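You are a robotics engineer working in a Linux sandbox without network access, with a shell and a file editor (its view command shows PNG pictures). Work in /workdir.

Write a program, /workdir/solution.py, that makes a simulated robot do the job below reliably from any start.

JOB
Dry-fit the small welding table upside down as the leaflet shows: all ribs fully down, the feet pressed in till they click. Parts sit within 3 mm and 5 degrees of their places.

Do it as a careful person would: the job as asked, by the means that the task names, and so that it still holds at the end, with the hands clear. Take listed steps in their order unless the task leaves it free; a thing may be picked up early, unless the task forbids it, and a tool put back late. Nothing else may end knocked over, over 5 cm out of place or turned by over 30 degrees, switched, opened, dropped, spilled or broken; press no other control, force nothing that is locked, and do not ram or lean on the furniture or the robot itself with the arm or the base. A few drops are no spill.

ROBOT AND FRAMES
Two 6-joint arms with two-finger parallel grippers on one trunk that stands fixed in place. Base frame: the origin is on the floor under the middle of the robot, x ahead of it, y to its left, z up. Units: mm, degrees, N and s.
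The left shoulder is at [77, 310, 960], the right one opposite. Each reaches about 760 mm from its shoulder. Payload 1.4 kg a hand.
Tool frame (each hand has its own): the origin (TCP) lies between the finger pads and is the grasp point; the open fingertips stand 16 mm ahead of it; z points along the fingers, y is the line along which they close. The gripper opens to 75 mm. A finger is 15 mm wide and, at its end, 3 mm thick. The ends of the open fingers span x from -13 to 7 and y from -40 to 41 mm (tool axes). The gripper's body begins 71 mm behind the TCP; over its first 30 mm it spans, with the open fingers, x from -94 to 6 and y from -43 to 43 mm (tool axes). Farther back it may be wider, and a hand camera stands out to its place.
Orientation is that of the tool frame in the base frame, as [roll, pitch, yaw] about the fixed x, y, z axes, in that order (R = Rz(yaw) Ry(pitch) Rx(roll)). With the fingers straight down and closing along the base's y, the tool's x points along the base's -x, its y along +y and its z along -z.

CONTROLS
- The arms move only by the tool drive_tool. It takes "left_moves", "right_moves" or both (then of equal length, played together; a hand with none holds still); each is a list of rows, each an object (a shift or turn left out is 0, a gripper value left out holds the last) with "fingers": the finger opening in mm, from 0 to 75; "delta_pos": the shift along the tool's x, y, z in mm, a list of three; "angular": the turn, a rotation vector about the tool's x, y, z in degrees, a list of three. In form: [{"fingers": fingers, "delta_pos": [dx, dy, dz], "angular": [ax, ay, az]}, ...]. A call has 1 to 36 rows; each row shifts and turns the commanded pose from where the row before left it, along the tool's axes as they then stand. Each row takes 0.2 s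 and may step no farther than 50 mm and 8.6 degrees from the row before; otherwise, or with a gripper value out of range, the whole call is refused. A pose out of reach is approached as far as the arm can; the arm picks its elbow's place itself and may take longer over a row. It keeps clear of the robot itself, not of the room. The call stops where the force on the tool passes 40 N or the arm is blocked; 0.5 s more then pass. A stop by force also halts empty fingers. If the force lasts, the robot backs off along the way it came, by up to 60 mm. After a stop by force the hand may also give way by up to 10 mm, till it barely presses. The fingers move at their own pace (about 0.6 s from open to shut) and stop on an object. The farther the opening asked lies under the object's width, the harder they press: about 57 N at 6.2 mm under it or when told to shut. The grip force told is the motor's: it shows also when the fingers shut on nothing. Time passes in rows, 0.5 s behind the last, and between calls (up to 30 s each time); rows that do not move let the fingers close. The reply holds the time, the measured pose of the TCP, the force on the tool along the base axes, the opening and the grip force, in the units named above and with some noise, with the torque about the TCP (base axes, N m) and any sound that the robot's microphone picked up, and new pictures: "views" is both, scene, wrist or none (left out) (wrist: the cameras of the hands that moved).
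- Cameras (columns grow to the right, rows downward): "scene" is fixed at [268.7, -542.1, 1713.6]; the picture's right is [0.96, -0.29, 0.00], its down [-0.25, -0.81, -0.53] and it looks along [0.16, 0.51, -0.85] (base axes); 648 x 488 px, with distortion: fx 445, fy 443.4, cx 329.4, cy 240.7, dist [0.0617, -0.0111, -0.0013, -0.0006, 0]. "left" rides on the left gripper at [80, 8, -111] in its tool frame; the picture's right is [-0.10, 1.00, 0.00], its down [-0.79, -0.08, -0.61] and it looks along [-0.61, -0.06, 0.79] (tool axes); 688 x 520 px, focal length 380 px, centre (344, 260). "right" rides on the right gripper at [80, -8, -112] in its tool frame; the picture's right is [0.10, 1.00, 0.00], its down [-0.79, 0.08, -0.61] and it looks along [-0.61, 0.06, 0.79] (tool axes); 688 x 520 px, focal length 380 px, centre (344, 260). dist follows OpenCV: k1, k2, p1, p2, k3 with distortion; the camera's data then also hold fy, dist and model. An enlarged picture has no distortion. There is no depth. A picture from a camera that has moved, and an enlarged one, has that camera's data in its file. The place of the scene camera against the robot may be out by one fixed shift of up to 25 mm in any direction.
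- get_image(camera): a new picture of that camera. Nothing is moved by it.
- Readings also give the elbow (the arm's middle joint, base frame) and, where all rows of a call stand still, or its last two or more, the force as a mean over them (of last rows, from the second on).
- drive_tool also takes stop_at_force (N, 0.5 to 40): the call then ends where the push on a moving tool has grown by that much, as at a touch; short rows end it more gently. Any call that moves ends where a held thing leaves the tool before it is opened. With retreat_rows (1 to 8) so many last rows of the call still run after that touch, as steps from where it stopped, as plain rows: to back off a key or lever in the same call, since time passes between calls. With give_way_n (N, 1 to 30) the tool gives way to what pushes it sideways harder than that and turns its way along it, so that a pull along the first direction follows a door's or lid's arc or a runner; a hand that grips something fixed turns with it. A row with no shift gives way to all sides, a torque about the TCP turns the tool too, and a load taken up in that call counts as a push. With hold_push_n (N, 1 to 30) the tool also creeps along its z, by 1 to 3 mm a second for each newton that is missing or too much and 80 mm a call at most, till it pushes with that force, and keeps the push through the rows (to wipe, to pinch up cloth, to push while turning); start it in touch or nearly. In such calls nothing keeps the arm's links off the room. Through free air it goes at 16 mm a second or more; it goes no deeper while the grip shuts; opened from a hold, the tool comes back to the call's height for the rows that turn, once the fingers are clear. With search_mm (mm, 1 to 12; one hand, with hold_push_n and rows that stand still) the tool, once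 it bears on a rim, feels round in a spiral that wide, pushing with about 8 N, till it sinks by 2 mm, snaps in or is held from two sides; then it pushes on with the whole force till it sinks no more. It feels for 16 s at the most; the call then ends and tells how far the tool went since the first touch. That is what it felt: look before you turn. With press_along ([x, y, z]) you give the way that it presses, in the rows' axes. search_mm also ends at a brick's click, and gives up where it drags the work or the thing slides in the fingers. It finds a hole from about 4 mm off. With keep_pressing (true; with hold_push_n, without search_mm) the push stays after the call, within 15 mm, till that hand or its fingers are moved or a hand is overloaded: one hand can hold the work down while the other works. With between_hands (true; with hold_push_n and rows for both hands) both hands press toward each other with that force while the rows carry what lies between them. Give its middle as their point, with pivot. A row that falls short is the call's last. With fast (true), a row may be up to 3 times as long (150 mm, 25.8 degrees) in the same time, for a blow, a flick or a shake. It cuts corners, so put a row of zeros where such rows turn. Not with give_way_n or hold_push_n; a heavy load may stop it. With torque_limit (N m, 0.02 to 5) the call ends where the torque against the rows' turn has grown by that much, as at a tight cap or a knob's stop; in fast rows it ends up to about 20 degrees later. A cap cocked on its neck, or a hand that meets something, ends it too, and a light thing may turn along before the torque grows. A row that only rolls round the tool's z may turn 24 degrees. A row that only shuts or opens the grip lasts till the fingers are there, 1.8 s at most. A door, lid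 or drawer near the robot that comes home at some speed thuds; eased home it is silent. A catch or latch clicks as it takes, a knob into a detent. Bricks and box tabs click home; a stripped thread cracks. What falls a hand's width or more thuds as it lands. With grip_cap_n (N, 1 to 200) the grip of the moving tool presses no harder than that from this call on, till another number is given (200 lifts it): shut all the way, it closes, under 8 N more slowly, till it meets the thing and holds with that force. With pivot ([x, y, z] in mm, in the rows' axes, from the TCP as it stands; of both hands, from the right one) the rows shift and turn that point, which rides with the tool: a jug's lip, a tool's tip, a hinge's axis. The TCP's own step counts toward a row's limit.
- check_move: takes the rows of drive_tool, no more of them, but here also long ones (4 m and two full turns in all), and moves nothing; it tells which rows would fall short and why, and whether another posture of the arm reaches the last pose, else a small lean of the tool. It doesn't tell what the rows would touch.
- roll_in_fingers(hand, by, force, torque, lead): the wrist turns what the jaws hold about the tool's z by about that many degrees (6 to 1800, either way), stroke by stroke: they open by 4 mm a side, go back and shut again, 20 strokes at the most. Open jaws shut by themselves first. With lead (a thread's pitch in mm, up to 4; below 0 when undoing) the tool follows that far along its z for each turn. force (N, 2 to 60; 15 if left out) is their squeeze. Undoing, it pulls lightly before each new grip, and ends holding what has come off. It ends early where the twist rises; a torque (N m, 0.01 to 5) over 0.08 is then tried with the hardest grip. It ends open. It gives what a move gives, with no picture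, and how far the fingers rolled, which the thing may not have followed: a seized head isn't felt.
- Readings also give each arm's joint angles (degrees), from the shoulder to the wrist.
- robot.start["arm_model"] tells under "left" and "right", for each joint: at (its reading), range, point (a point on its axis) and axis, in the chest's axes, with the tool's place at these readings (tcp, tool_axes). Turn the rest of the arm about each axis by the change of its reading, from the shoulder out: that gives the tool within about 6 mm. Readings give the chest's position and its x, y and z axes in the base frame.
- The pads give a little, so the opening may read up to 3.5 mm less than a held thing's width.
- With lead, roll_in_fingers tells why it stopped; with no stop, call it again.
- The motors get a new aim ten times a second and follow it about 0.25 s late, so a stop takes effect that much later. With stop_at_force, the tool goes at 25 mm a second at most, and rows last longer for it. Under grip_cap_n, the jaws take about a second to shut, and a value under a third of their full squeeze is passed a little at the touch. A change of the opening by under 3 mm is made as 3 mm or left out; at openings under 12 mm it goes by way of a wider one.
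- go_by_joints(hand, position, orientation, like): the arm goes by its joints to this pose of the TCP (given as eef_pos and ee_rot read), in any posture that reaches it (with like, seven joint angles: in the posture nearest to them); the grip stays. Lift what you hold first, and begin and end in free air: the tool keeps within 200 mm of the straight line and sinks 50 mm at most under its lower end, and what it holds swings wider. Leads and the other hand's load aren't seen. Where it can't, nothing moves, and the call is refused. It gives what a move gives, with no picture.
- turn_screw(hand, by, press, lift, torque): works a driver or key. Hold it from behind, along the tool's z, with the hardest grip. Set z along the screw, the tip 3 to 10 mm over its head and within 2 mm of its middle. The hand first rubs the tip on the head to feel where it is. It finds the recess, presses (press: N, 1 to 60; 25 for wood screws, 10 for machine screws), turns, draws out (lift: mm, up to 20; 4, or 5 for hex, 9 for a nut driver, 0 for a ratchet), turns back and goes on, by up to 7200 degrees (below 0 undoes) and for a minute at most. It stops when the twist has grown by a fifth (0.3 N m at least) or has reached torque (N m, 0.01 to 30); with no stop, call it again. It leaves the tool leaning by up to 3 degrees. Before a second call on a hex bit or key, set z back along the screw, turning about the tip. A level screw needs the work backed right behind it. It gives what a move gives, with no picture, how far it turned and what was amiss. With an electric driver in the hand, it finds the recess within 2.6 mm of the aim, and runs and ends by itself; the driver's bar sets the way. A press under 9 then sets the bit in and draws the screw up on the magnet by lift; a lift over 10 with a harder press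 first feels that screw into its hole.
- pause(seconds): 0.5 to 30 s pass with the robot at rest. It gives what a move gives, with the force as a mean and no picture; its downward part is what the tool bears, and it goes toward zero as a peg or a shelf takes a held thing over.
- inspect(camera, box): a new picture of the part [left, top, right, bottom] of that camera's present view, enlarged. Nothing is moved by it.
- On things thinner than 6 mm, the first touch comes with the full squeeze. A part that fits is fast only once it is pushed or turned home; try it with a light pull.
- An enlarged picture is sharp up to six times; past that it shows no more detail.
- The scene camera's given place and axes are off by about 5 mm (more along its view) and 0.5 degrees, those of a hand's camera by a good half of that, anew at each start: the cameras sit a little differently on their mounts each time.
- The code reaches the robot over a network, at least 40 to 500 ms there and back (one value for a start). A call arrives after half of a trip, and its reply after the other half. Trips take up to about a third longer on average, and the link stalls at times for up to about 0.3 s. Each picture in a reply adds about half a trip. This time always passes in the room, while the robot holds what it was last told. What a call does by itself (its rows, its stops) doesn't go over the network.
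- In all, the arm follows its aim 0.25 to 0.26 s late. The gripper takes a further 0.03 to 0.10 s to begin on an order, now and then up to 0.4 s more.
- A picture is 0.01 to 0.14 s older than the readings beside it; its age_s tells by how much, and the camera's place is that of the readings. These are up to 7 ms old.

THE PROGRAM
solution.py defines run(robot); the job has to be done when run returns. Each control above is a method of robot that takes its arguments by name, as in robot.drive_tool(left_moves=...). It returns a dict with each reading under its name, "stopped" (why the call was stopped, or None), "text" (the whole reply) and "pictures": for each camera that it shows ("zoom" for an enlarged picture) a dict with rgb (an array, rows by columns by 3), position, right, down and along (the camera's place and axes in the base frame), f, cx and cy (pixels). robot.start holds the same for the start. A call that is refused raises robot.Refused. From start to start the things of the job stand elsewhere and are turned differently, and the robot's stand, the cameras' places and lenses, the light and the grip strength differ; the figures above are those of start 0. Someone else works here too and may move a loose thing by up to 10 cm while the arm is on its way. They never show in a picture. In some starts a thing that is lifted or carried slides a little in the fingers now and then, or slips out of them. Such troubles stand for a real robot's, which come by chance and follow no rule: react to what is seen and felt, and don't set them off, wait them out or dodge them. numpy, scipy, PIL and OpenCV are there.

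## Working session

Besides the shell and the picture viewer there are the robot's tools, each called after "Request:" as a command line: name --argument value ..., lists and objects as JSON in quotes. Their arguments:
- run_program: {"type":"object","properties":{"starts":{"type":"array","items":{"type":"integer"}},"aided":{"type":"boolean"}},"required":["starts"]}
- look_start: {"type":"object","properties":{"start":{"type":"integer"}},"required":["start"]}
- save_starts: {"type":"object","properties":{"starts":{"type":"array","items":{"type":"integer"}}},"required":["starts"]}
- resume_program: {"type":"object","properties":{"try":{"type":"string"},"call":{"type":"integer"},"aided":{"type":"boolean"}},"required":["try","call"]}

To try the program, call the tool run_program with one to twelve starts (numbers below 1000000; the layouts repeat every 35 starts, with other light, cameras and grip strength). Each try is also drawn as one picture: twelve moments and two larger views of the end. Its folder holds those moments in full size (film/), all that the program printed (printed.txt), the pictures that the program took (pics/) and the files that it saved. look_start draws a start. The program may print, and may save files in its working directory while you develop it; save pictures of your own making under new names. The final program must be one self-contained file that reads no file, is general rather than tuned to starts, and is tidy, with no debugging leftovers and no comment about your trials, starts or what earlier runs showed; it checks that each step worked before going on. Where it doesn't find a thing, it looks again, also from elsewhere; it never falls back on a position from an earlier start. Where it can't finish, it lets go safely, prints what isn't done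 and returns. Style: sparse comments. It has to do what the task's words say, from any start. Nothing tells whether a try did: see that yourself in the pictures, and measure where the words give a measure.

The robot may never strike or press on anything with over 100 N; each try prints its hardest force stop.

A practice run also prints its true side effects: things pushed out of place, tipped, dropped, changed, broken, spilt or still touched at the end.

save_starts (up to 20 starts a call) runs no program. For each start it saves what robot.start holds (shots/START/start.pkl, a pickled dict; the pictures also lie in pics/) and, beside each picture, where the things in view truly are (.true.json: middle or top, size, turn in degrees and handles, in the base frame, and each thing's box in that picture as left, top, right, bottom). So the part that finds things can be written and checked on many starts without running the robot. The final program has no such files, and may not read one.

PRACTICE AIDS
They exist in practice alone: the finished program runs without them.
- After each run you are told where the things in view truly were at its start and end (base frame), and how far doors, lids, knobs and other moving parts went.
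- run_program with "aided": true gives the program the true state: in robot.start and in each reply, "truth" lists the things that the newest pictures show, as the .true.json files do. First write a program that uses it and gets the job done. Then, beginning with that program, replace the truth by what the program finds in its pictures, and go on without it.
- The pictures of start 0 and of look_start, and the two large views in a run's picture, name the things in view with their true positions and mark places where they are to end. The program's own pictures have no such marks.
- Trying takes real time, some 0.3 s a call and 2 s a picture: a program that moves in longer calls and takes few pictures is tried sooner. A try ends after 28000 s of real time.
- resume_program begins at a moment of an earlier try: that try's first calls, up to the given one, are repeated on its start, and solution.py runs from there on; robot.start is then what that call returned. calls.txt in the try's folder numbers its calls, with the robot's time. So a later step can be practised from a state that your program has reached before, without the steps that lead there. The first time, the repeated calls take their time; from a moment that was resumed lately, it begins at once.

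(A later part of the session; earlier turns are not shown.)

```bash
cd /workdir; cat src/find.py src/scene.py
```

```text
class Grid:
    """A level raster: rows along x, columns along y."""

    def __init__(self, low, high, step):
        self.low, self.step = np.array(low, float), step
        self.xy = np.dstack(np.meshgrid(*[np.arange(a, b, step) for a, b in zip(low, high)], indexing='ij'))
        self.size = self.xy.shape[:2]

    def index(self, xy):
        return (np.asarray(xy)[..., :2] - self.low) / self.step

    def at(self, values, xy):
        i = np.clip(np.round(self.index(xy)).astype(int), 0, np.array(self.size) - 1)
        return values[i[..., 0], i[..., 1]]

    def rectify(self, view, z):
        """The view's log colours on the level z, and how well it sees each cell."""
        P = apply(inv(view.camera), np.dstack([self.xy, np.full(self.size, z)])).astype(np.float32)
        uv = view.pixels(P).astype(np.float32)
        distance = np.linalg.norm(P, axis=-1)
        seen = cv2.erode((view.shows(uv) & (P[..., 2] > 40)).astype(np.uint8), np.ones((5, 5), np.uint8))
        slope = (view.camera[2, 3] - z) / distance
        weight = seen * (slope > 0.3) * slope * np.minimum(300 / distance, 1) ** 2
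        return cv2.remap(view.log, uv, None, cv2.INTER_LINEAR), weight.astype(np.float32)

    def colours(self, views, z):
        """The median of the views' log colours, and where there is one."""
        stack = [self.rectify(v, z) for v in views]
        count = sum(w > 0.05 for _, w in stack)
        ranked = np.sort([np.where(w[..., None] > 0.05, c, 99) for c, w in stack], 0)
        return np.take_along_axis(ranked, (np.maximum(count - 1, 0) // 2)[None, ..., None], 0)[0], count > 0

    def stamp(self, points, values):
        """The spectrum of a template that has these values at these offsets."""
        out = np.zeros(self.size, np.complex64)
        i = np.round(points[:, :2] / self.step).astype(int) % self.size
        np.add.at(out, (i[:, 0], i[:, 1]), values)
        return np.conj(fft2(out))

    def best(self, field, templates, yaws):
        """For each cell, the best score of the templates and its yaw."""
        spectrum, score, turn = fft2(field), np.full(self.size, -9.0), np.zeros(self.size)
        for yaw in yaws:
            s = ifft2(spectrum * self.stamp(*templates(yaw))).real
            turn, score = np.where(s > score, yaw, turn), np.maximum(s, score)
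        return score, turn

    def peaks(self, score, turn, z, apart, count):
        size = 2 * int(apart / self.step) + 1
        i, j = np.nonzero(score >= cv2.dilate(score, np.ones((size, size), np.uint8)))
        order = np.argsort(-score[i, j])[:count]
        return [(score[a, b], frame((*self.xy[a, b], z), (0, 0, turn[a, b]))) for a, b in zip(i[order], j[order])]


BENCH_GRID = Grid((130, -700), (898, 700), 2.0)


class Mosaic(Grid):
    """The bench from above, as most views agree on it."""

    def __init__(self, views):
        super().__init__((100, -768), (1000, 768), 4.0)
        colours, self.seen = self.colours(views, BENCH + 3)
        self.light = np.minimum(colours[..., 1], 6)
        middle = self.seen & (np.abs(self.xy - (450, 0)) < (200, 500)).all(-1)
        warmth = colours[..., 0] - colours[..., 2]
        steel, wood = np.percentile(warmth[middle], (10, 75))
        self.grey = np.clip((wood - warmth) / (wood - steel), 0, 1)
        self.usual = np.median(self.light[middle])

    def rectangles(self, field, half, yaws, count):
        P = Grid(-np.array(half) - 22, np.array(half) + 23, self.step).xy.reshape(-1, 2)
        inside = np.all(np.abs(P) < half, 1)
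        values = np.where(inside, 1 / inside.sum(), -0.7 / (~inside).sum())
        found = self.best(field * self.seen, lambda yaw: (P @ rotm((0, 0, yaw))[:2, :2].T, values), yaws)
        return [T for _, T in self.peaks(*found, BENCH, 40, count)]

    def plates(self):
        """The plate is an even, grey rectangle on the brown bench."""
        rough = cv2.blur(np.abs(cv2.Laplacian(self.light, cv2.CV_32F)), (5, 5))
        field = self.grey - np.minimum(rough * 2, 0.5) - np.clip(self.light - self.usual - 0.8, 0, 1) - 0.3
        return [shifted(T, (0, 0, 6)) for T in self.rectangles(field, (150, 100), range(0, 180, 3), 4)]

    def leaflet(self):
        """The leaflet is white, and leans back from a straight front edge."""
        white = np.clip(self.light - self.usual - 0.5, 0, 0.4)
        front = np.roll(white, -4, 0) - 2 * np.roll(white, 3, 0)
        T = self.rectangles(front, (5, 210), range(-45, 46, 2), 1)[0]
        return T @ frame(w=(0, -62, 0))

    def bench(self):
        """How far inside the bench's outline each cell lies, and which cells show bare bench."""
        bare = cv2.morphologyEx((self.seen & (self.grey < 0.4)).astype(np.uint8), cv2.MORPH_OPEN, np.ones((5, 5), np.uint8))
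        outlines = cv2.findContours(bare, cv2.RETR_EXTERNAL, cv2.CHAIN_APPROX_SIMPLE)[0]
        largest = max(map(cv2.contourArea, outlines))
        hull = cv2.convexHull(np.vstack([c for c in outlines if cv2.contourArea(c) > 0.2 * largest]))
        top = cv2.fillConvexPoly(np.zeros_like(bare), hull, 1)
        inside, outside = (cv2.distanceTransform(m, cv2.DIST_L2, 5) for m in (top, 1 - top))
        return (inside - outside) * self.step, bare > 0


def unexplained(view, parts):
    """Where in a view no edge of these parts lies."""
    edges, mask = Edges(view, parts, parts), np.ones(view.clear.shape, np.float32)
    for uv, along in zip(edges.uv, edges.along):
        cv2.line(mask, (uv - along / 2).round().astype(int), (uv + along / 2).round().astype(int), 0, 4)
    return mask


def doubled_edges(colours, faint, across=(1, 0)):
    """Edges as complex numbers with twice their normals' angles; all but faint ones have about the same size."""
    g = cv2.Sobel(colours, cv2.CV_32F, *across) + 1j * cv2.Sobel(colours, cv2.CV_32F, *across[::-1])
    g = (g ** 2).mean(-1) + 2 * ((g - g.mean(-1, keepdims=True)) ** 2).mean(-1)
    size = np.abs(g)
    return g / (0.6 * cv2.dilate(size, np.ones((3, 3))) + 0.4 * size + faint)


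def edge_field(grid, views, z):
    """The views' edges on the level z; what truly lies on that level adds up."""
    total, weights = 0, 0
    for view in views:
        colours, weight = grid.rectify(view, z)
        total, weights = total + weight * doubled_edges(colours, 0.05, (0, 1)), weights + weight
    return total / (weights + 0.25)


def guesses(grid, views, kind, rest, yaws, count):
    """Likely poses of a part that stands as in the pose rest, by the outline of its top."""
    S = SHAPES[kind].pieces
    P, along = apply(rest, S[:, :3]), S[:, 3:6] @ rest[:3, :3].T
    z = P[:, 2].max()
    top = (P[:, 2] > z - 0.5) & (np.abs(along[:, 2]) < 0.1)
    P, along = np.vstack([P[top] + k * along[top] for k in (-1 / 3, 0, 1 / 3)]), np.tile(along[top], (3, 1))
    values = -np.exp(2j * np.arctan2(along[:, 1], along[:, 0])) / len(P)
    found = grid.best(edge_field(grid, views, z), lambda yaw: (P @ rotm((0, 0, yaw)).T, values * np.exp(2j * np.radians(yaw))), yaws)
    return [(score, T @ rest) for score, T in grid.peaks(*found, 0, 14, count)]


def edge_map(image, blur):
    """A picture's new edges, spread out and made to add up to nothing."""
    g = (doubled_edges(image[..., :3].copy(), 0.02) * image[..., 3]).astype(np.complex64)
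    g = np.dstack([g.real, g.imag])
    return ((cv2.GaussianBlur(g, (0, 0), blur) - 0.7 * cv2.GaussianBlur(g, (0, 0), 3 * blur)) * blur).view(np.complex64)[..., 0]


def tumbled(views, known, kind, near, count):
    """Likely poses of a part that may lie any way up close to the pose near: random ones that climb the new edges."""
    shape, rng = SHAPES[kind], np.random.default_rng(0)
    middle, length = shape.hull.mean(0), np.ptp(shape.hull, axis=0).max() / 2
    lengthwise = frame(w=(0, 90 * (kind == 'leg'), 0)) @ frame(-middle)
    images = [np.dstack([view.log, unexplained(view, known) * view.clear]) for view in views]
    S = shape.pieces[shape.pieces[:, 12] > 0]
    S = S[rng.permutation(len(S))[:120]]
    P, along, n1, n2 = apply(lengthwise, S[:, :3]), *(S[:, i:i + 3] @ lengthwise[:3, :3].T for i in (3, 6, 9))
    outline = np.float32([np.c_[P, np.ones(len(P))], np.c_[P + along, np.ones(len(P))]]).swapaxes(1, 2)
    faces = np.float32([np.c_[n, -(n * P).sum(1)] for n in (n1, n2)]).swapaxes(1, 2)

    grid = Grid(near[:2, 3] - 300, near[:2, 3] + 300, 3.0)
    space = Space(known, exact=True)
    solid = np.array([space.clearance(np.insert(grid.xy, 2, BENCH + z, -1).reshape(-1, 1, 3), np.zeros(1), BENCH - 2) < 1
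                      for z in range(-3, 130, 3)]).reshape(-1, *grid.size)

    def poses(X):
        return shifted(spin(2, X[:, 3]) @ spin(1, X[:, 4]) @ spin(0, X[:, 5]), X[:, :3])

    def score(X, maps, some):
        T, total = poses(X), 0
        for view, edges in zip(views, maps):
            C = np.float32(inv(view.camera) @ T)
            a, b = ((C[:, 0] @ p + 1j * (C[:, 1] @ p)) * view.f / np.maximum(C[:, 2] @ p, 30) for p in outline[..., :some])
            at = a + complex(*view.centre + 0.5)
            inside = (at.real > 0) & (at.real < view.size[0]) & (at.imag > 0) & (at.imag < view.size[1])
            edge = edges.ravel()[(at.imag.astype(np.int32) * view.size[0] + at.real.astype(np.int32)) * inside]
            eye = np.float32(np.c_[-np.einsum('nij,ni->nj', C[:, :3, :3], C[:, :3, 3]), np.ones(len(C))])
            facing = np.maximum(eye @ faces[0, :, :some], eye @ faces[1, :, :some]) > 0
            total = total - ((edge * np.conj(b - a) ** 2).real / (np.abs(b - a) ** 2 + 4) * (inside & facing)).mean(1)
        cells = [((T[:, i] @ outline[0, :, :some] - low) / 3 + 0.5).astype(int) for i, low in zip((2, 0, 1), (BENCH - 3, *grid.low))]
        return total / len(views) - 0.3 * solid.ravel()[np.ravel_multi_index(cells, solid.shape, 'clip')].mean(1)

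    def drawn(n):
        X = rng.normal(size=(n, 6)) * (45, 45, 0, 1, 1, 1) + (*apply(near, middle)[:2], 0, 0, 0, 0)
        X[:, 3] = yaw_of(near @ inv(lengthwise)) + X[:, 3] * rng.choice((5, 5, 20, 180) if length > 90 else (180,), n)
        X[:, 4] *= rng.choice((0, 0, 4, 20) if length > 90 else (0, 0, 15, 50), n)
        X[:, 5] = rng.choice(range(0, 360, 90), n) + X[:, 5] * rng.choice((0, 40), n)
        X[:, 2] = BENCH - (poses(X)[:, 2] @ outline[0]).min(1) + rng.uniform(0, 55, n) * (rng.random(n) < 0.6)
        return X

    X, stride = None, np.array([3, 3, 4, 200 / length, 200 / length, 12])
    for blur, some, keep in ((5.0, 50, 900), (3.0, 80, 300), (1.6, 120, 300)):
        maps = [edge_map(image, blur) for image in images]
        if X is None:
            X = np.vstack([X[np.argsort(-score(X, maps, some))[:20]] for X in (drawn(3000) for _ in range(100))])
        best = score(X, maps, some)
        for _ in range(40):
            Y = X + rng.normal(size=X.shape) * stride * blur / 5 * (rng.random(X.shape) < 0.6)
            Y[:, :3] += poses(X)[:, :3, 0] * rng.normal(size=(len(X), 1)) * length / 12 * (rng.random((len(X), 1)) < 0.3)
            new = score(Y, maps, some)
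            X, best = np.where((new > best)[:, None], Y, X), np.maximum(new, best)
        X = X[np.argsort(-best)[:keep]]
    found = []
    for T in poses(X):
        if len(found) < count and all(cdist(apply(T, P), apply(other, P)).min(1).mean() > length / 40 + 4 for other in found):
            found.append(T)
    return [T @ lengthwise for T in found]


def yaw_of(T):
    return np.degrees(np.arctan2(T[1, 0], T[0, 0]))


def agreement(sets, parts=None, least=0.2):
    share, count = np.array([e.match(parts, least) for e in sets]).T
    return share @ count / max(count.sum(), 1e-6), count.sum()


def showing(views, parts, screens, most):
    """The views that show most of these parts."""
    seen = [Edges(v, parts, screens).weight.sum() for v in views]
    return [views[i] for i in np.argsort(seen)[::-1][:most] if seen[i] > 3]


def surprise(node):
    d = twist(inv(node.T0) @ node.T)
    return d @ np.linalg.solve(node.cov, d)


def overlap(a, b):
    """How deep two parts' bounding boxes lie in each other."""
    def depth(p, q):
        P = apply(inv(q.world) @ p.world, np.vstack([hull_balls(p.shape)[:, :3], p.shape.hull.mean(0)]))
        return np.minimum(P - q.shape.hull[0], q.shape.hull[1] - P).min(1).max() + 2.5
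    return max(depth(a, b), depth(b, a))


class Scene:
    def __init__(self):
        self.plate = None
        self.fitted, self.loose, self.lost, self.fixed = [], [], [], []

    def parts(self, without=()):
        return [p for p in [self.plate] + self.fitted + self.loose + self.fixed if p not in without]

    def inland(self, P):
        """How far inside the bench's outline these points lie."""
        return self.mosaic.at(self.inside, P)

    def on_plate(self, part):
        return (np.abs(apply(inv(self.plate.T), part.middle)[:2]) < (150, 100)).all()

    def calibrate(self, views):
        """Finds the plate, and from its pictures each arm's errors."""
        arms = list(dict.fromkeys(v.arm for v in views))
        for T in Mosaic(views).plates():
            plate, before = Part('plate', T), [(a.theta, a.P, a.learnt_at) for a in arms]
            if all(self.learn_from([v for v in views if v.arm is arm], plate) >= 2 for arm in arms):
                left, right = (arm.base + arm.theta[6:9] for arm in arms)
                drift = frame(w=(0, 0, np.degrees(np.arctan2(right[0] - left[0], left[1] - right[1]))))
                drift[:2, 3] = (left + right - apply(drift, arms[0].base + arms[1].base))[:2] / 2
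                for arm in arms:
                    arm.rebase(inv(drift))
                self.plate = Part('plate', inv(drift) @ T)
                for view in views:
                    view.arm.expect(view.tool, *view.tool.reading)
                return True
            for arm, state in zip(arms, before):
                arm.theta, arm.P, arm.learnt_at = state
        return False

    def learn_from(self, views, plate):
        parts = [plate] + self.fitted

        def shown(view):
            view.arm.expect(view.tool, *view.tool.reading)
            return Edges(view, [plate], parts).weight.sum()

        used = []
        for view in 2 * sorted(views, key=shown, reverse=True):
            if view not in used and shown(view) >= 25:
                share, count = agreement(fit([view], parts, [view.tool]))
                if (share > 0.7 and count > 25 if used else share > 0.8 and count > 80) and surprise(view.tool) < 30:
                    view.arm.learn(view.tool)
                    used.append(view)
        for view in views:
            shown(view)
        return len(used)

    def find_plate(self, views):
        """Finds the plate anew, with what is on it; it may have been moved."""
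        plate, before = self.plate, self.plate.T
        yaws = yaw_of(before) + np.arange(-45, 46, 1.5)
        found = guesses(Grid(before[:2, 3] - 320, before[:2, 3] + 320, 2.0), views, 'plate', frame((0, 0, before[2, 3])), yaws, 4)
        rated = []
        for T in [before] + [T for _, T in found]:
            plate.expect(T, spread(3, 3, 0.01, 0.002, 0.002, 1.5))
            rated.append((self.confirm(plate, views, self.fitted), plate.T))
        plate.T = max(rated, key=lambda r: r[0])[1]
        used = [self.learn_from([v for v in views if v.arm is arm], plate) for arm in dict.fromkeys(v.arm for v in views)]
        note('find plate', np.array([r[0] for r in rated]) * 10, twist(inv(before) @ plate.T), used)
        if max(used) < 2:
            plate.T = before
        return max(used) >= 2

    def confirm(self, part, views, others, most=4):
        """Fits a part to the views that show it best; gives the share of its edges that they bear out."""
        parts = [part] + [p for p in others if p.parent is part]
        views = showing(views, parts, others + [part], most)
        return agreement(fit(views, parts, [part], others + [part]))[0] if views else 0.0

    def furnish(self, views):
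        mosaic = Mosaic(views)
        self.mosaic, (self.inside, self.bare) = mosaic, mosaic.bench()
        leaflet = Part('leaflet', mosaic.leaflet(), spread(12, 25, 12, 1.5, 2, 2))
        self.confirm(leaflet, views, [])
        self.fixed = [leaflet]

    def gather(self, views, kind):
        """Looks for those parts of a kind that have not been seen yet."""
        way, solid = KINDS[kind], [p for p in self.parts() if 'rack' not in p.kind]
        missing = way.count - sum(p.kind == kind for p in solid + self.lost)
        found, rated = [], []
        for score, T in guesses(BENCH_GRID, views, kind, *way.rests[0], 2 * missing + 6) if missing else ():
            part = Part(kind, T, way.doubt(T, 2))
            if score > way.least and all(overlap(part, p) < 3 for p in solid + [p for _, p in found]):
                found.append((score, part))
        for score, part in found:
            share = self.confirm(part, views, solid + [p for _, p in found[:missing] if p is not part])
            if share > 0.55:
                rated.append((score * min(share, 0.72) ** 2, part))
        for _, part in sorted(rated, key=lambda r: -r[0]):
            if missing and all(overlap(part, p) < 3 for p in self.loose):
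                self.loose.append(part)
                missing -= 1
        note('gather', kind, missing, np.array(sorted((r[0] * 100 for r in rated), reverse=True)))

    def lose(self, part):
        self.loose = [p for p in self.loose if p is not part]
        part.T, part.parent, part.searches = part.world, None, 0
        self.lost.append(part)

    def review(self, views):
        """Fits the loose parts to these views; one that they should show but do not counts as lost."""
        for part in list(self.loose):
            T, others = part.T, self.parts([part])
            if sum(Edges(v, [part], others + [part]).weight.sum() for v in views) > 100:
                part.expect(T, KINDS[part.kind].doubt(T, 1.5))
                share = self.confirm(part, views, others, 6)
                note('review', part.kind, share, twist(inv(T) @ part.T))
                if share < 0.68:
                    part.T = T
                if share < 0.45:
                    self.lose(part)

    def seek(self, views, lost, near):
        """Looks for a lost part, upright anywhere in view or any way up close to the pose near."""
        known, shape, rng = self.parts(), lost.shape, np.random.default_rng(0)
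        fresh = {view: unexplained(view, known) for view in views}
        middle, size = frame(shape.hull.mean(0)), np.ptp(shape.hull, axis=0)
        swing = np.array([np.degrees(5 / np.delete(size, i).max()) for i in range(3)])
        space = Space([p for p in known if p.kind not in ('leaflet', 'long', 'cross') or p.parent], exact=True)

        def rated(T):
            """How much more of the pictures a pose explains, and the share and number of its edges."""
            part = Part(lost.kind, T, pivoting(middle, spread(2.5, 2.5, 2.5, *swing)))
            best = showing(views, [part], known + [part], 6) if len(views) > 6 else views
            sets, gain = fit(best or views[:1], [part], [part], known + [part]), 0
            for edges in sets:
                new = fresh[edges.view][tuple(edges.uv[:, ::-1].astype(int).T)]
                gain += edges.weight @ np.minimum(2.2 * edges.support() - 1.1, new)
            sunk = space.clearance(apply(part.T, shape.pieces[:, :3])[:, None], np.zeros(1), BENCH - 2) < -1
            return gain - 10 * sunk.sum(), *agreement(sets), part.T

        starts = tumbled(showing(views, [Part('plate', near)], [], 6) or views, known, lost.kind, near, 40)
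        starts += [T for rest in KINDS[lost.kind].rests for _, T in guesses(BENCH_GRID, views, lost.kind, *rest, 10)]
        found = [rated(T) for T in starts]
        flips = [frame(w=90 * n * axis) for axis in np.eye(3) for n in ((1, 2, 3) if lost.kind == 'foot' else (2,))]
        for _ in range(3):
            for *_, T in sorted(found, key=lambda f: -f[0])[:3]:
                moves = flips + [frame(rng.normal(size=3) * 4, rng.normal(size=3) * swing * 2) for _ in range(6)]
                found += [rated(T @ middle @ move @ inv(middle)) for move in moves]
        gain, share, count, T = max(found, key=lambda f: f[0])
        note('SEEK', lost.kind, gain, share, count, apply(T, middle[:3, 3]), np.degrees(np.arccos(T[2, 2])))
        if share > 0.64 and (gain > 30 or count > 450):
            lost.T = T @ middle @ FLIP @ inv(middle) if lost.kind == 'leg' and T[2, 2] < 0 else T
            self.lost.remove(lost)
            self.loose.append(lost)
        return lost in self.loose

    def add_racks(self):
        for kind in ('long', 'cross'):
            ribs = np.array([p.T for p in self.loose if p.kind == kind])
            if not len(ribs) or any(p.kind == kind + ' rack' for p in self.fixed):
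                continue
            yaw = np.median([yaw_of(T) for T in ribs])
            self.fixed.append(Part(kind + ' rack', frame((*ribs[:, :2, 3].mean(0), BENCH), (0, 0, yaw))))
```

```bash
cd /workdir; cat t49.py; cat ed.py; cat dbg.py; cat src/exp_slip.py; cat src/tail.py; cat R S L
```

```text
from dbg import *
import sys
n,s,c=map(int,sys.argv[1:4])
j=ck(n,s,c); S=j.scene
for p in S.loose:
    if p.T[2,2]<.95 or S.on_plate(p):
        print(p.kind,p.middle.round(),p.T[:3,:3].round(2).tolist())
        way=KINDS[p.kind]; space=Space(S.parts([p]),exact=True)
        for width,grasps,awk in way.odd_grasps():
            St=stages(p.T@grasps,way.lift)
            for arm in j.arms:
                q,rc=reach_cost(arm,St); ok=np.isfinite(rc)
                if ok.any():
                    cl=np.min([space.around(arm,q[k][ok],St[k][ok],opening_for(width),floor=BENCH-3) for k in range(3)],0)
                    if cl.max()>-6:
                        i=np.flatnonzero(ok)[cl.argmax()]
                        P,r=arm_balls(arm,q[:,i],St[:,i],opening_for(width))
                        print(' w',width,arm.hand,ok.sum(),'best clear',cl.max().round(1),sorted([(round(float(Space([o],exact=True).clearance(P,r,0).min()),1),o.kind) for o in S.parts([p])])[:2])
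        print(rescue_hop(S,j.arms,p,np.random.default_rng(0)))
print('plate',S.plate.T[:3,3].round(),yaw_of(S.plate.T))
def sub(f,*pairs):
    f='/workdir/src/'+f; s=open(f).read()
    for a,b in zip(pairs[::2],pairs[1::2]):
        assert s.count(a)==1,(f,a,s.count(a))
        s=s.replace(a,b)
    open(f,'w').write(s)
def cut(f,a,b,new):
    f='/workdir/src/'+f; s=open(f).read(); i=s.index(a); j=s.index(b,i) if b else len(s)
    open(f,'w').write(s[:i]+new+s[j:])
from dev import *
import json
_t=open('/workdir/src/tail.py').read(); exec(_t[_t.index('def restore'):_t.index('_run = run')])
def rdir(n,s): return f'/workdir/runs/{n:03d}_start{s}'
def ck(n,s,call):
    c=max(int(os.path.basename(f)[:-4]) for f in glob.glob(rdir(n,s)+'/ck/*.pkl') if int(os.path.basename(f)[:-4])<=call)
    return restore(rdir(n,s)+f'/ck/{c}.pkl')[0]
def shot(n,s,k):
    fs=sorted((f for f in glob.glob(rdir(n,s)+'/pics/*.png') if not os.path.basename(f).startswith('000')),key=lambda f:int(os.path.basename(f).split('_')[0]))
    f=fs[k-1]; j=json.load(open(f[:-3]+'json')); j['rgb']=cv2.imread(f)[...,::-1].copy(); j['hand']=f[:-4].split('_')[-1]; return j
def view_of(job,n,s,k):
    p=shot(n,s,k); arm=job.arms[p['hand']=='right']; st=start(s%35); m0=inv(read_pose(st,arm.hand))@campose(st['pictures'][arm.hand])
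    q=arm.solve(campose(p)@inv(m0)); return arm.view((p,(q,arm.gravity(q),np.zeros(6)),10))
import pickle
def views_of(job,n,s,ks):
    E={e['pic']:e for e in pickle.load(open(rdir(n,s)+'/events.pkl','rb'))}; out=[]
    fs=sorted((f for f in glob.glob(rdir(n,s)+'/pics/*.png') if not os.path.basename(f).startswith('000')),key=lambda f:int(os.path.basename(f).split('_')[0]))
    first=min(E)
    for k in ks:
        e=E[k]; f=fs[k-first]; j=json.load(open(f[:-3]+'json')); j['rgb']=cv2.imread(f)[...,::-1].copy()
        arm=job.arms[e['hand']=='right']; v=arm.view((j,(e['q'],arm.gravity(e['q'])-e['effort'],e['slack']),e['gap'])); v.number=k; out.append(v)
    return out
def drops(n,s):
    for l in open(rdir(n,s)+'/log.txt'):
        w=l.split()
        if w[2:3]==['DROP']: yield int(w[0]),w[3],range(int(w[4]),int(w[5])+1)
def inject(robot):
    rng = np.random.default_rng(int(abs(robot.start['left_eef_pos'][0] * 1000 + robot.start['right_eef_pos'][1] * 77)) + CONF.get('seed', 0))
    take, drive, doom = Job.take, Arm.drive, {}
    def doomed(self, hop):
        first = hop.part.parent is None and hop.part.hops <= 1
        take(self, hop)
        doom.clear()
        if first and rng.random() < CONF['p'].get(hop.part.kind, 0):
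            doom[hop.arm] = int(rng.uniform(4, 22) if rng.random() < .6 else rng.uniform(22, 50))
    def slipping(self, rows, shaken=False, **o):
        if self.held and self in doom:
            n = doom[self]
            if n < len(rows):
                del doom[self]
                rows = rows[:n + 3]; rows[n]['fingers'] = min(round(self.gap + 14), 75)
                self.read(self.robot.drive_tool(**{self.hand + '_moves': rows}))
                part = self.let_go()
                note('FORCED', part.kind, part.middle)
                self.sync(); self.grip(0)
                raise Lost(part)
            doom[self] -= len(rows)
        return drive(self, rows, shaken, **o)
    Job.take, Arm.drive = doomed, slipping


def experiment(robot, job=None):
    if CONF.get('p'): inject(robot)
    job = job or Job(robot)
    job.assemble(); job.finish()


import re, pickle, os, sys, time, traceback, types, json
np.set_printoptions(precision=2, suppress=True, linewidth=250)
cv2.setNumThreads(1)
CONF = json.load(open('/workdir/conf.json'))
_S = dict(calls=0, pic=0, time=0.0, log=None, events=[])


def _draw(v):
    im = cv2.convertScaleAbs(np.ascontiguousarray(v.rgb[..., ::-1]), alpha=1.4)
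    cv2.drawContours(im, cv2.findContours((~v.clear).astype(np.uint8), cv2.RETR_LIST, cv2.CHAIN_APPROX_SIMPLE)[0], -1, (255, 128, 0), 1)
    for e in v.drawn:
        for uv, a, g in zip(*e):
            cv2.line(im, tuple(np.round((uv - a * .2) * 16).astype(int)), tuple(np.round((uv + a * .2) * 16).astype(int)), (0, 255, 0) if g else (0, 0, 255), 1, cv2.LINE_AA, 4)
    return im


_view = View.__init__


def _init(v, *a):
    _view(v, *a); v.drawn, v.number = [], _S['pic']


View.__init__ = _init


def note(*a):
    if _S['log'] is None:
        _S['log'] = open('log.txt', 'w'); os.makedirs('ov', exist_ok=True)
    out = []
    for x in a:
        if isinstance(x, list) and x and isinstance(x[0], Edges):
            for e in x:
                if len(e.uv):
                    t = e.linear([])[0]
                    e.view.drawn.append((e.uv + e.normal * t[:, None], e.along, ((np.abs(e.peak - t[:, None]) < 1.2) & (e.strength > .2)).any(1)))
                cv2.imwrite('ov/%03d.jpg' % e.view.number, _draw(e.view)); out.append('#%d' % e.view.number)
        elif isinstance(x, (float, np.floating)): out.append('%.2f' % x)
        elif isinstance(x, np.ndarray): out.append('[' + ' '.join('%.1f' % y for y in x.ravel()) + ']')
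        elif isinstance(x, tuple): out.append(' '.join('%.2f' % y for y in x))
        else: out.append(str(x))
    _S['log'].write('%d %.0f ' % (_S['calls'], _S['time']) + ' '.join(out) + '\n'); _S['log'].flush()


class _Robot:
    def __init__(s, robot): s.r, s.start, s.Refused = robot, robot.start, robot.Refused

    def __getattr__(s, name):
        def call(**k):
            _S['calls'] += 1
            try: r = getattr(s.r, name)(**k)
            except s.Refused as e:
                note('REFUSED', name, str(e)[:200]); raise
            _S['time'] = r.get('time', _S['time']); _S['pic'] += len(r.get('pictures') or ())
            extra = [l for l in r['text'].split('\n') if not re.match(r'(left|right)_(eef|ee_|ft_|wrist|finger|joint|elbow|mean)|chest|time|(left|right) joints allow|stops so far|$', l)]
            if r.get('stopped') or (name not in ('get_image', 'inspect') and extra): note('REPLY', name, r.get('stopped'), '|'.join(extra)[:500])
            return r
        return call


class _P(pickle.Pickler):
    def persistent_id(s, o):
        if isinstance(o, _Robot): return 'robot'
        if isinstance(o, np.ndarray) and o.shape == (520, 688, 3): return 'x'
        if isinstance(o, type) and globals().get(o.__name__) is o and o.__module__ == __name__: return 'c' + o.__name__
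        if isinstance(o, Shape):
            for k, v in SHAPES.items():
                if v is o: return 's' + k


def checkpoint(job):
    os.makedirs('ck', exist_ok=True)
    with open('ck/%d.pkl' % _S['calls'], 'wb') as f: _P(f).dump((job, _S['calls'], _S['pic']))


def restore(path, robot=None):
    class U(pickle.Unpickler):
        def persistent_load(s, k): return robot if k == 'robot' else None if k == 'x' else globals()[k[1:]] if k[0] == 'c' else SHAPES[k[1:]]
    return U(open(path, 'rb')).load()


_run = run
_picture = Arm.picture


def _logged(a):
    p = _picture(a)
    _S['events'].append(dict(pic=_S['pic'], hand=a.hand, q=a.q, effort=a.effort, slack=a.slack, gap=a.gap, theta=a.theta, held=a.held and (a.held.kind, a.held.T)))
    pickle.dump(_S['events'], open('events.pkl', 'wb'))
    return p


Arm.picture = _logged


def run(robot):
    robot = _Robot(robot); t0 = time.process_time()
    try:
        if CONF.get('resume'):
            job, _S['calls'], _S['pic'] = min((restore('/workdir/runs/' + p + '.pkl', robot) for p in CONF['resume']), key=lambda r: sum(np.abs(a.fk(a.q)[:3, 3] - robot.start[a.hand + '_eef_pos']).sum() for a in r[0].arms))
            exec(CONF.get('exec', ''), globals(), locals())
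            if CONF.get('exp'): exec(open(CONF['exp']).read(), globals()); experiment(robot, job)
            else: job.assemble()
        elif CONF.get('exp'):
            exec(open(CONF['exp']).read(), globals()); experiment(robot)
        else:
            _run(robot)
    except Exception:
        note('CRASH', traceback.format_exc()); print(traceback.format_exc()[-60:])
    note('END cpu', time.process_time() - t0)
#!/bin/bash
# R run start : recovery story
f=/workdir/runs/$(printf %03d $1)_start$2/log.txt
echo "== $2 ins $(grep -c ' seen ' $f)"; awk '/ FORCED /{printf "\n%s F-%s %d,%d,%d ", $1,$4,substr($5,2),$6,$7} / TROUBLE Lost/{printf "L@%s ", $6} / SEEK /{printf "S(%d %.2f %d|%d,%d,%d|%d) ", $5,$6,$7,substr($8,2),$9,$10,$11} / HOP .* False [0-9.]+ \[[^]]*\] False/{printf "R%d ", $7} / offered /{printf "H "} / TROUBLE [^L]/{s=$0; sub(/.*TROUBLE /,"",s); sub(/\[<.*/,"",s); gsub(/Trouble|[()\047]/,"",s); printf "!%s:%s ", $1, substr(s,1,28)} END{print ""}' $f | cut -c1-${W:-420}
#!/bin/bash
# S run : one line a start
for d in /workdir/runs/$(printf %03d $1)_start*; do f=$d/log.txt
echo "${d##*start}: ins $(grep -c ' seen ' $f) snap $(grep -c 'heard: snap' $f) hops $(grep -c HOP $f) stops $(grep -c 'passed its limit' $f) $(grep -E 'TROUBLE|CRASH' $f | sed -E 's/^([0-9]+) [0-9]+ (TROUBLE )?/\1:/; s/Trouble//; s/Traceback.*//; s/<<.*//' | cut -c1-50 | tr '\n' ' ') $(grep END $f)"; done
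#!/bin/bash
# L run start [pattern] [tail]
grep -E "${3:-HOP|landed|pushed|upright|seen|check|lowered|poised|press |REPLY|CRASH|Trouble|END}" /workdir/runs/$(printf %03d $1)_start$2/log.txt | cut -c1-${W:-110} | tail -${4:-40}
```

```bash
cd /workdir; cat src/shapes.py src/model.py; ls runs | tail -30; df -h /workdir | tail -1
```

```text
BENCH = 740.0
LONG_Y = (-85.0, -49.25, 49.25, 85.0)
CROSS_X = (-135.0, -99.25, -33.0, 33.0, 99.25, 135.0)


class Shape:
    """Short pieces of a part's sharp edges, with their two faces' normals, and boxes that fill it."""

    def __init__(self, boxes):
        self.boxes = np.array(boxes, float).reshape(-1, 2, 3)
        self.hull = np.array([self.boxes[:, 0].min(0), self.boxes[:, 1].max(0)])
        self.pieces = np.zeros((0, 13))

    def edge(self, a, b, n1, n2, convex=True, step=5.0):
        n = max(1, round(np.linalg.norm(b - a) / step))
        rows = [np.r_[a + (b - a) * (i + 0.5) / n, (b - a) / n, n1, n2, convex] for i in range(n)]
        self.pieces = np.vstack([self.pieces, rows])

    def prism(self, outline, low, high, axes=np.eye(3), caps=(1, -1), sides=True):
        u, v, w = np.asarray(axes, float)
        P = [x * u + y * v for x, y in outline]
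        N = [np.cross(b - a, w) / np.linalg.norm(b - a) for a, b in zip(P, P[1:] + P[:1])]
        for i, (a, b) in enumerate(zip(P, P[1:] + P[:1])):
            for cap in caps:
                h = w * (high if cap > 0 else low)
                self.edge(a + h, b + h, N[i], cap * w)
            if sides and N[i] @ N[i - 1] < 0.8:
                self.edge(a + w * low, a + w * high, N[i - 1], N[i], np.cross(N[i - 1], N[i]) @ w > 0)
        return self


def rect(w, h, x=0.0, y=0.0):
    return [(x + a * w / 2, y + b * h / 2) for a, b in ((-1, -1), (1, -1), (1, 1), (-1, 1))]


def plate_shape():
    s = Shape([[(-150, -100, -6), (150, 100, 0)]]).prism(rect(300, 200), -6, 0, caps=(1,), sides=False)
    for x in (-66, 66):
        for y in LONG_Y:
            s.prism(rect(30.3, 5.3, x, y)[::-1], -6, 0, caps=(1,), sides=False)
    for x in (-66, 0, 66):
        for y in (-25, 25):
            ring = [(x + 8.0 * np.cos(a), y - 8.0 * np.sin(a)) for a in np.radians(range(0, 360, 30))]
            s.prism(ring, -6, 0, caps=(1,), sides=False)
    return s


def rib_shape(half, notches, up):
    """Origin in the middle of the top edge; the notches open upward (with tabs below) or downward."""
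    z, d = (0, -1) if up else (-44, 1)
    cut = [(x + a, z + d * b) for x in notches for a, b in ((-4.3, 0), (-2.8, 3), (-2.8, 22.4), (2.8, 22.4), (2.8, 3), (4.3, 0))]
    tabs = [(x + a, -44 - b) for x in (-66, 66) for a, b in ((-15, 0), (-15, 3.5), (-13.5, 5.4), (13.5, 5.4), (15, 3.5), (15, 0))]
    lower, upper = (tabs, cut) if up else (cut, [])
    outline = [(-half, -44), *lower, (half, -44), (half, 0), *upper[::-1], (-half, 0)]
    ends = [-half, *[x + a for x in notches for a in (-4, 4)], half]
    boxes = [[(a, -2.5, -44), (b, 2.5, 0)] for a, b in zip(ends[::2], ends[1::2])]
    boxes.append([(-half, -2.5, -44 if up else -21.5), (half, 2.5, -22.5 if up else 0)])
    if up:
        boxes += [[(x - 14, -2.5, -49), (x + 14, 2.5, -40)] for x in (-66, 66)]
    return Shape(boxes).prism(outline, -2.5, 2.5, [(1, 0, 0), (0, 0, 1), (0, -1, 0)])


def leg_shape():
    s = Shape([[(-15, -15, -120), (15, 15, 0)]]).prism(rect(30, 30), -120, 0)
    return s.prism(rect(26, 26)[::-1], -120, 0, caps=(1,), sides=False)


def foot_shape():
    s = Shape([[(-14.8, -14.8, -11.7), (14.8, 14.8, 0)], [(-12.5, -12.5, -24), (12.5, 12.5, -9)]])
    return s.prism(rect(29.6, 29.6), -11.7, -0.2).prism(rect(25, 25), -24, -12, caps=(-1,))


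def rack_shape(bar, half):
    return Shape([[(-bar - 11, -half, 0), (bar + 11, half, 8)]] + [[(x - 10, -half, 0), (x + 10, half, 26)] for x in (-bar, bar)])


SHAPES = {'plate': plate_shape(), 'long': rib_shape(145, CROSS_X, True), 'cross': rib_shape(95, LONG_Y, False),
          'leg': leg_shape(), 'foot': foot_shape(), 'long rack': rack_shape(79, 72), 'cross rack': rack_shape(69, 108),
          'leaflet': Shape([[(0, -210, -150), (297, 210, 0)]]).prism(rect(297, 420, 148.5), -3, 0, caps=(1,), sides=False),
          'stand': Shape([[(-200, -440, 600), (170, 440, 868)], [(-55, -55, 600), (55, 55, 1800)],
                          [(20, 250, 600), (135, 370, 1010)], [(20, -370, 600), (135, -250, 1010)]])}


def finger_outline(gap):
    s, front = Shape([[(0, 0, 0), (0, 0, 0)]]), np.array([1.0, 0, 0])
    for side in (-1, 1):
        P = [np.array([8.0, side * (gap / 2 + y), z]) for y, z in ((0, 10.6), (1.6, 9.6), (6.3, -16.4), (21, -51.4))]
        for a, b in zip(P, P[1:]):
            s.edge(a, b, front, front, step=2.5)
    return s


def camera_pose(picture):
    return frame(picture['position'], rotv(np.c_[picture['right'], picture['down'], picture['along']]))


def true_mount(mount, shots):
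    """The camera's place on the gripper, from the fingers' outline in some (picture, opening) pairs."""
    fingers = Node(np.eye(4), spread(3.5, 3, 3.5, 0.3, 0.3, 0.3))
    for picture, gap in shots:
        view, part = View(picture, Node(np.eye(4)), mount, gap), Part('fingers', np.eye(4), None, fingers, finger_outline(gap))
        view.clear[:] = True
        before = fingers.T, fingers.post
        good = fit([view], [part], [fingers], [])[0].match()[0] > 0.7
        fingers.expect(*((fingers.T, fingers.post) if good else before))
    return inv(fingers.T) @ mount


class Model(Chain):
    """Where the tool truly is at given joint readings.

    Parameters: joint offsets (6), base pose (6), tool pose (6), sag per N m (4), half the backlash (3).
    """
    MEAN = np.array([0, 0.2, -0.15, 0.6, 0, 0, 0, 0, -2.6, 0, -0.8, 0, -0.7, 0, -0.5, 0, 0, 0, 0.03, 0.11, 0.54, 1.4, 0.13, 0.1, 0.05])
    SIGMA = np.array([1.2, 0.3, 0.3, 2, 2, 2.5, 20, 16, 1.5, 0.25, 0.3, 2, 0.6, 0.6, 0.8, 0.2, 0.2, 0.2, 0.03, 0.06, 0.25, 0.3, 0.04, 0.04, 0.04])
    DRIFT = np.array([0.08, 0.08, 0.08, 0.12, 0.12, 0.12] + [0] * 6 + [0.3] * 3 + [0] * 10)
    PLAY = spread(0.25, 0.25, 0.25, 0.06, 0.06, 0.06)
    USUAL = np.array([0, 8, 5.5, 0.3, 0, 0])

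    def __init__(self, start, hand):
        super().__init__(start, hand)
        self.theta, self.P, self.learnt_at = self.MEAN.copy(), np.diag(self.SIGMA ** 2), None

    def gravity(self, q):
        """The joint torques (N m) of the arm's own weight."""
        J = self.joints(q)
        weights = ((12, J[..., :2, :].mean(-2), 2), (10, J[..., 1:3, :].mean(-2), 3), (6, J[..., 2, :], 3),
                   (10, apply(self.fk(q), (-44, 0, -110)), 6))
        return sum(-w / 1000 * self.jacobian(q, p)[..., 2] * (np.arange(6) < n) for w, p, n in weights)

    def bend(self, theta, torque, slack):
        return theta[:6] + np.r_[0, theta[18:22], 0] * torque - np.r_[theta[22], 0, 0, 0, theta[23:]] * slack

    def ends(self, theta):
        return frame(self.base + theta[6:9], theta[9:12]) @ frame(-self.base), frame(theta[12:15], theta[15:18])

    def rebase(self, T):
        B = T @ self.ends(self.theta)[0]
        self.theta = np.r_[self.theta[:6], apply(B, self.base) - self.base, rotv(B), self.theta[12:]]

    def pose(self, q, torque=None, slack=0.0, theta=None):
        theta = self.theta if theta is None else theta
        B, E = self.ends(theta)
        return B @ self.fk(q + self.bend(theta, self.gravity(q) if torque is None else torque, slack)) @ E

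    def aim(self, T, torque=USUAL, slack=0.0):
        """The joint readings at which the tool is truly at T."""
        B, E = self.ends(self.theta)
        return self.solve(inv(B) @ T @ inv(E)) - self.bend(self.theta, torque, slack)

    def loosened(self, q):
        moved = 0.0 if self.learnt_at is None else min(0.15 + np.linalg.norm(q - self.learnt_at) / 40, 1.0)
        return self.P + np.diag(self.DRIFT ** 2) * moved

    def expect(self, node, q, torque, slack):
        T = self.pose(q, torque, slack)
        H = np.array([twist(inv(T) @ self.pose(q, torque, slack, self.theta + d / 100)) for d in np.eye(len(self.theta))]).T * 100
        node.expect(T, H @ self.loosened(q) @ H.T + self.PLAY)
        node.reading, node.H = (q, torque, slack), H
        return node

    def learn(self, node):
        """Carries what a fit found for a node made by expect over to the parameters."""
        q = node.reading[0]
        P = self.loosened(q)
        K = P @ node.H.T @ np.linalg.inv(node.cov)
        self.theta = self.theta + K @ twist(inv(node.T0) @ node.T)
        self.P, self.learnt_at = P - K @ (node.cov - node.post) @ K.T, q
029_start14
029_start17
029_start21
029_start25
030_start35
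031_start43
032_start45
033_start46
034_start35
034_start38
034_start41
034_start43
034_start45
034_start46
034_start47
034_start48
034_start49
034_start50
035_start52
035_start53
035_start54
035_start55
035_start56
035_start57
035_start58
035_start59
035_start60
035_start61
035_start62
035_start63
/dev/vda        252G   15G   68G  18% /
```

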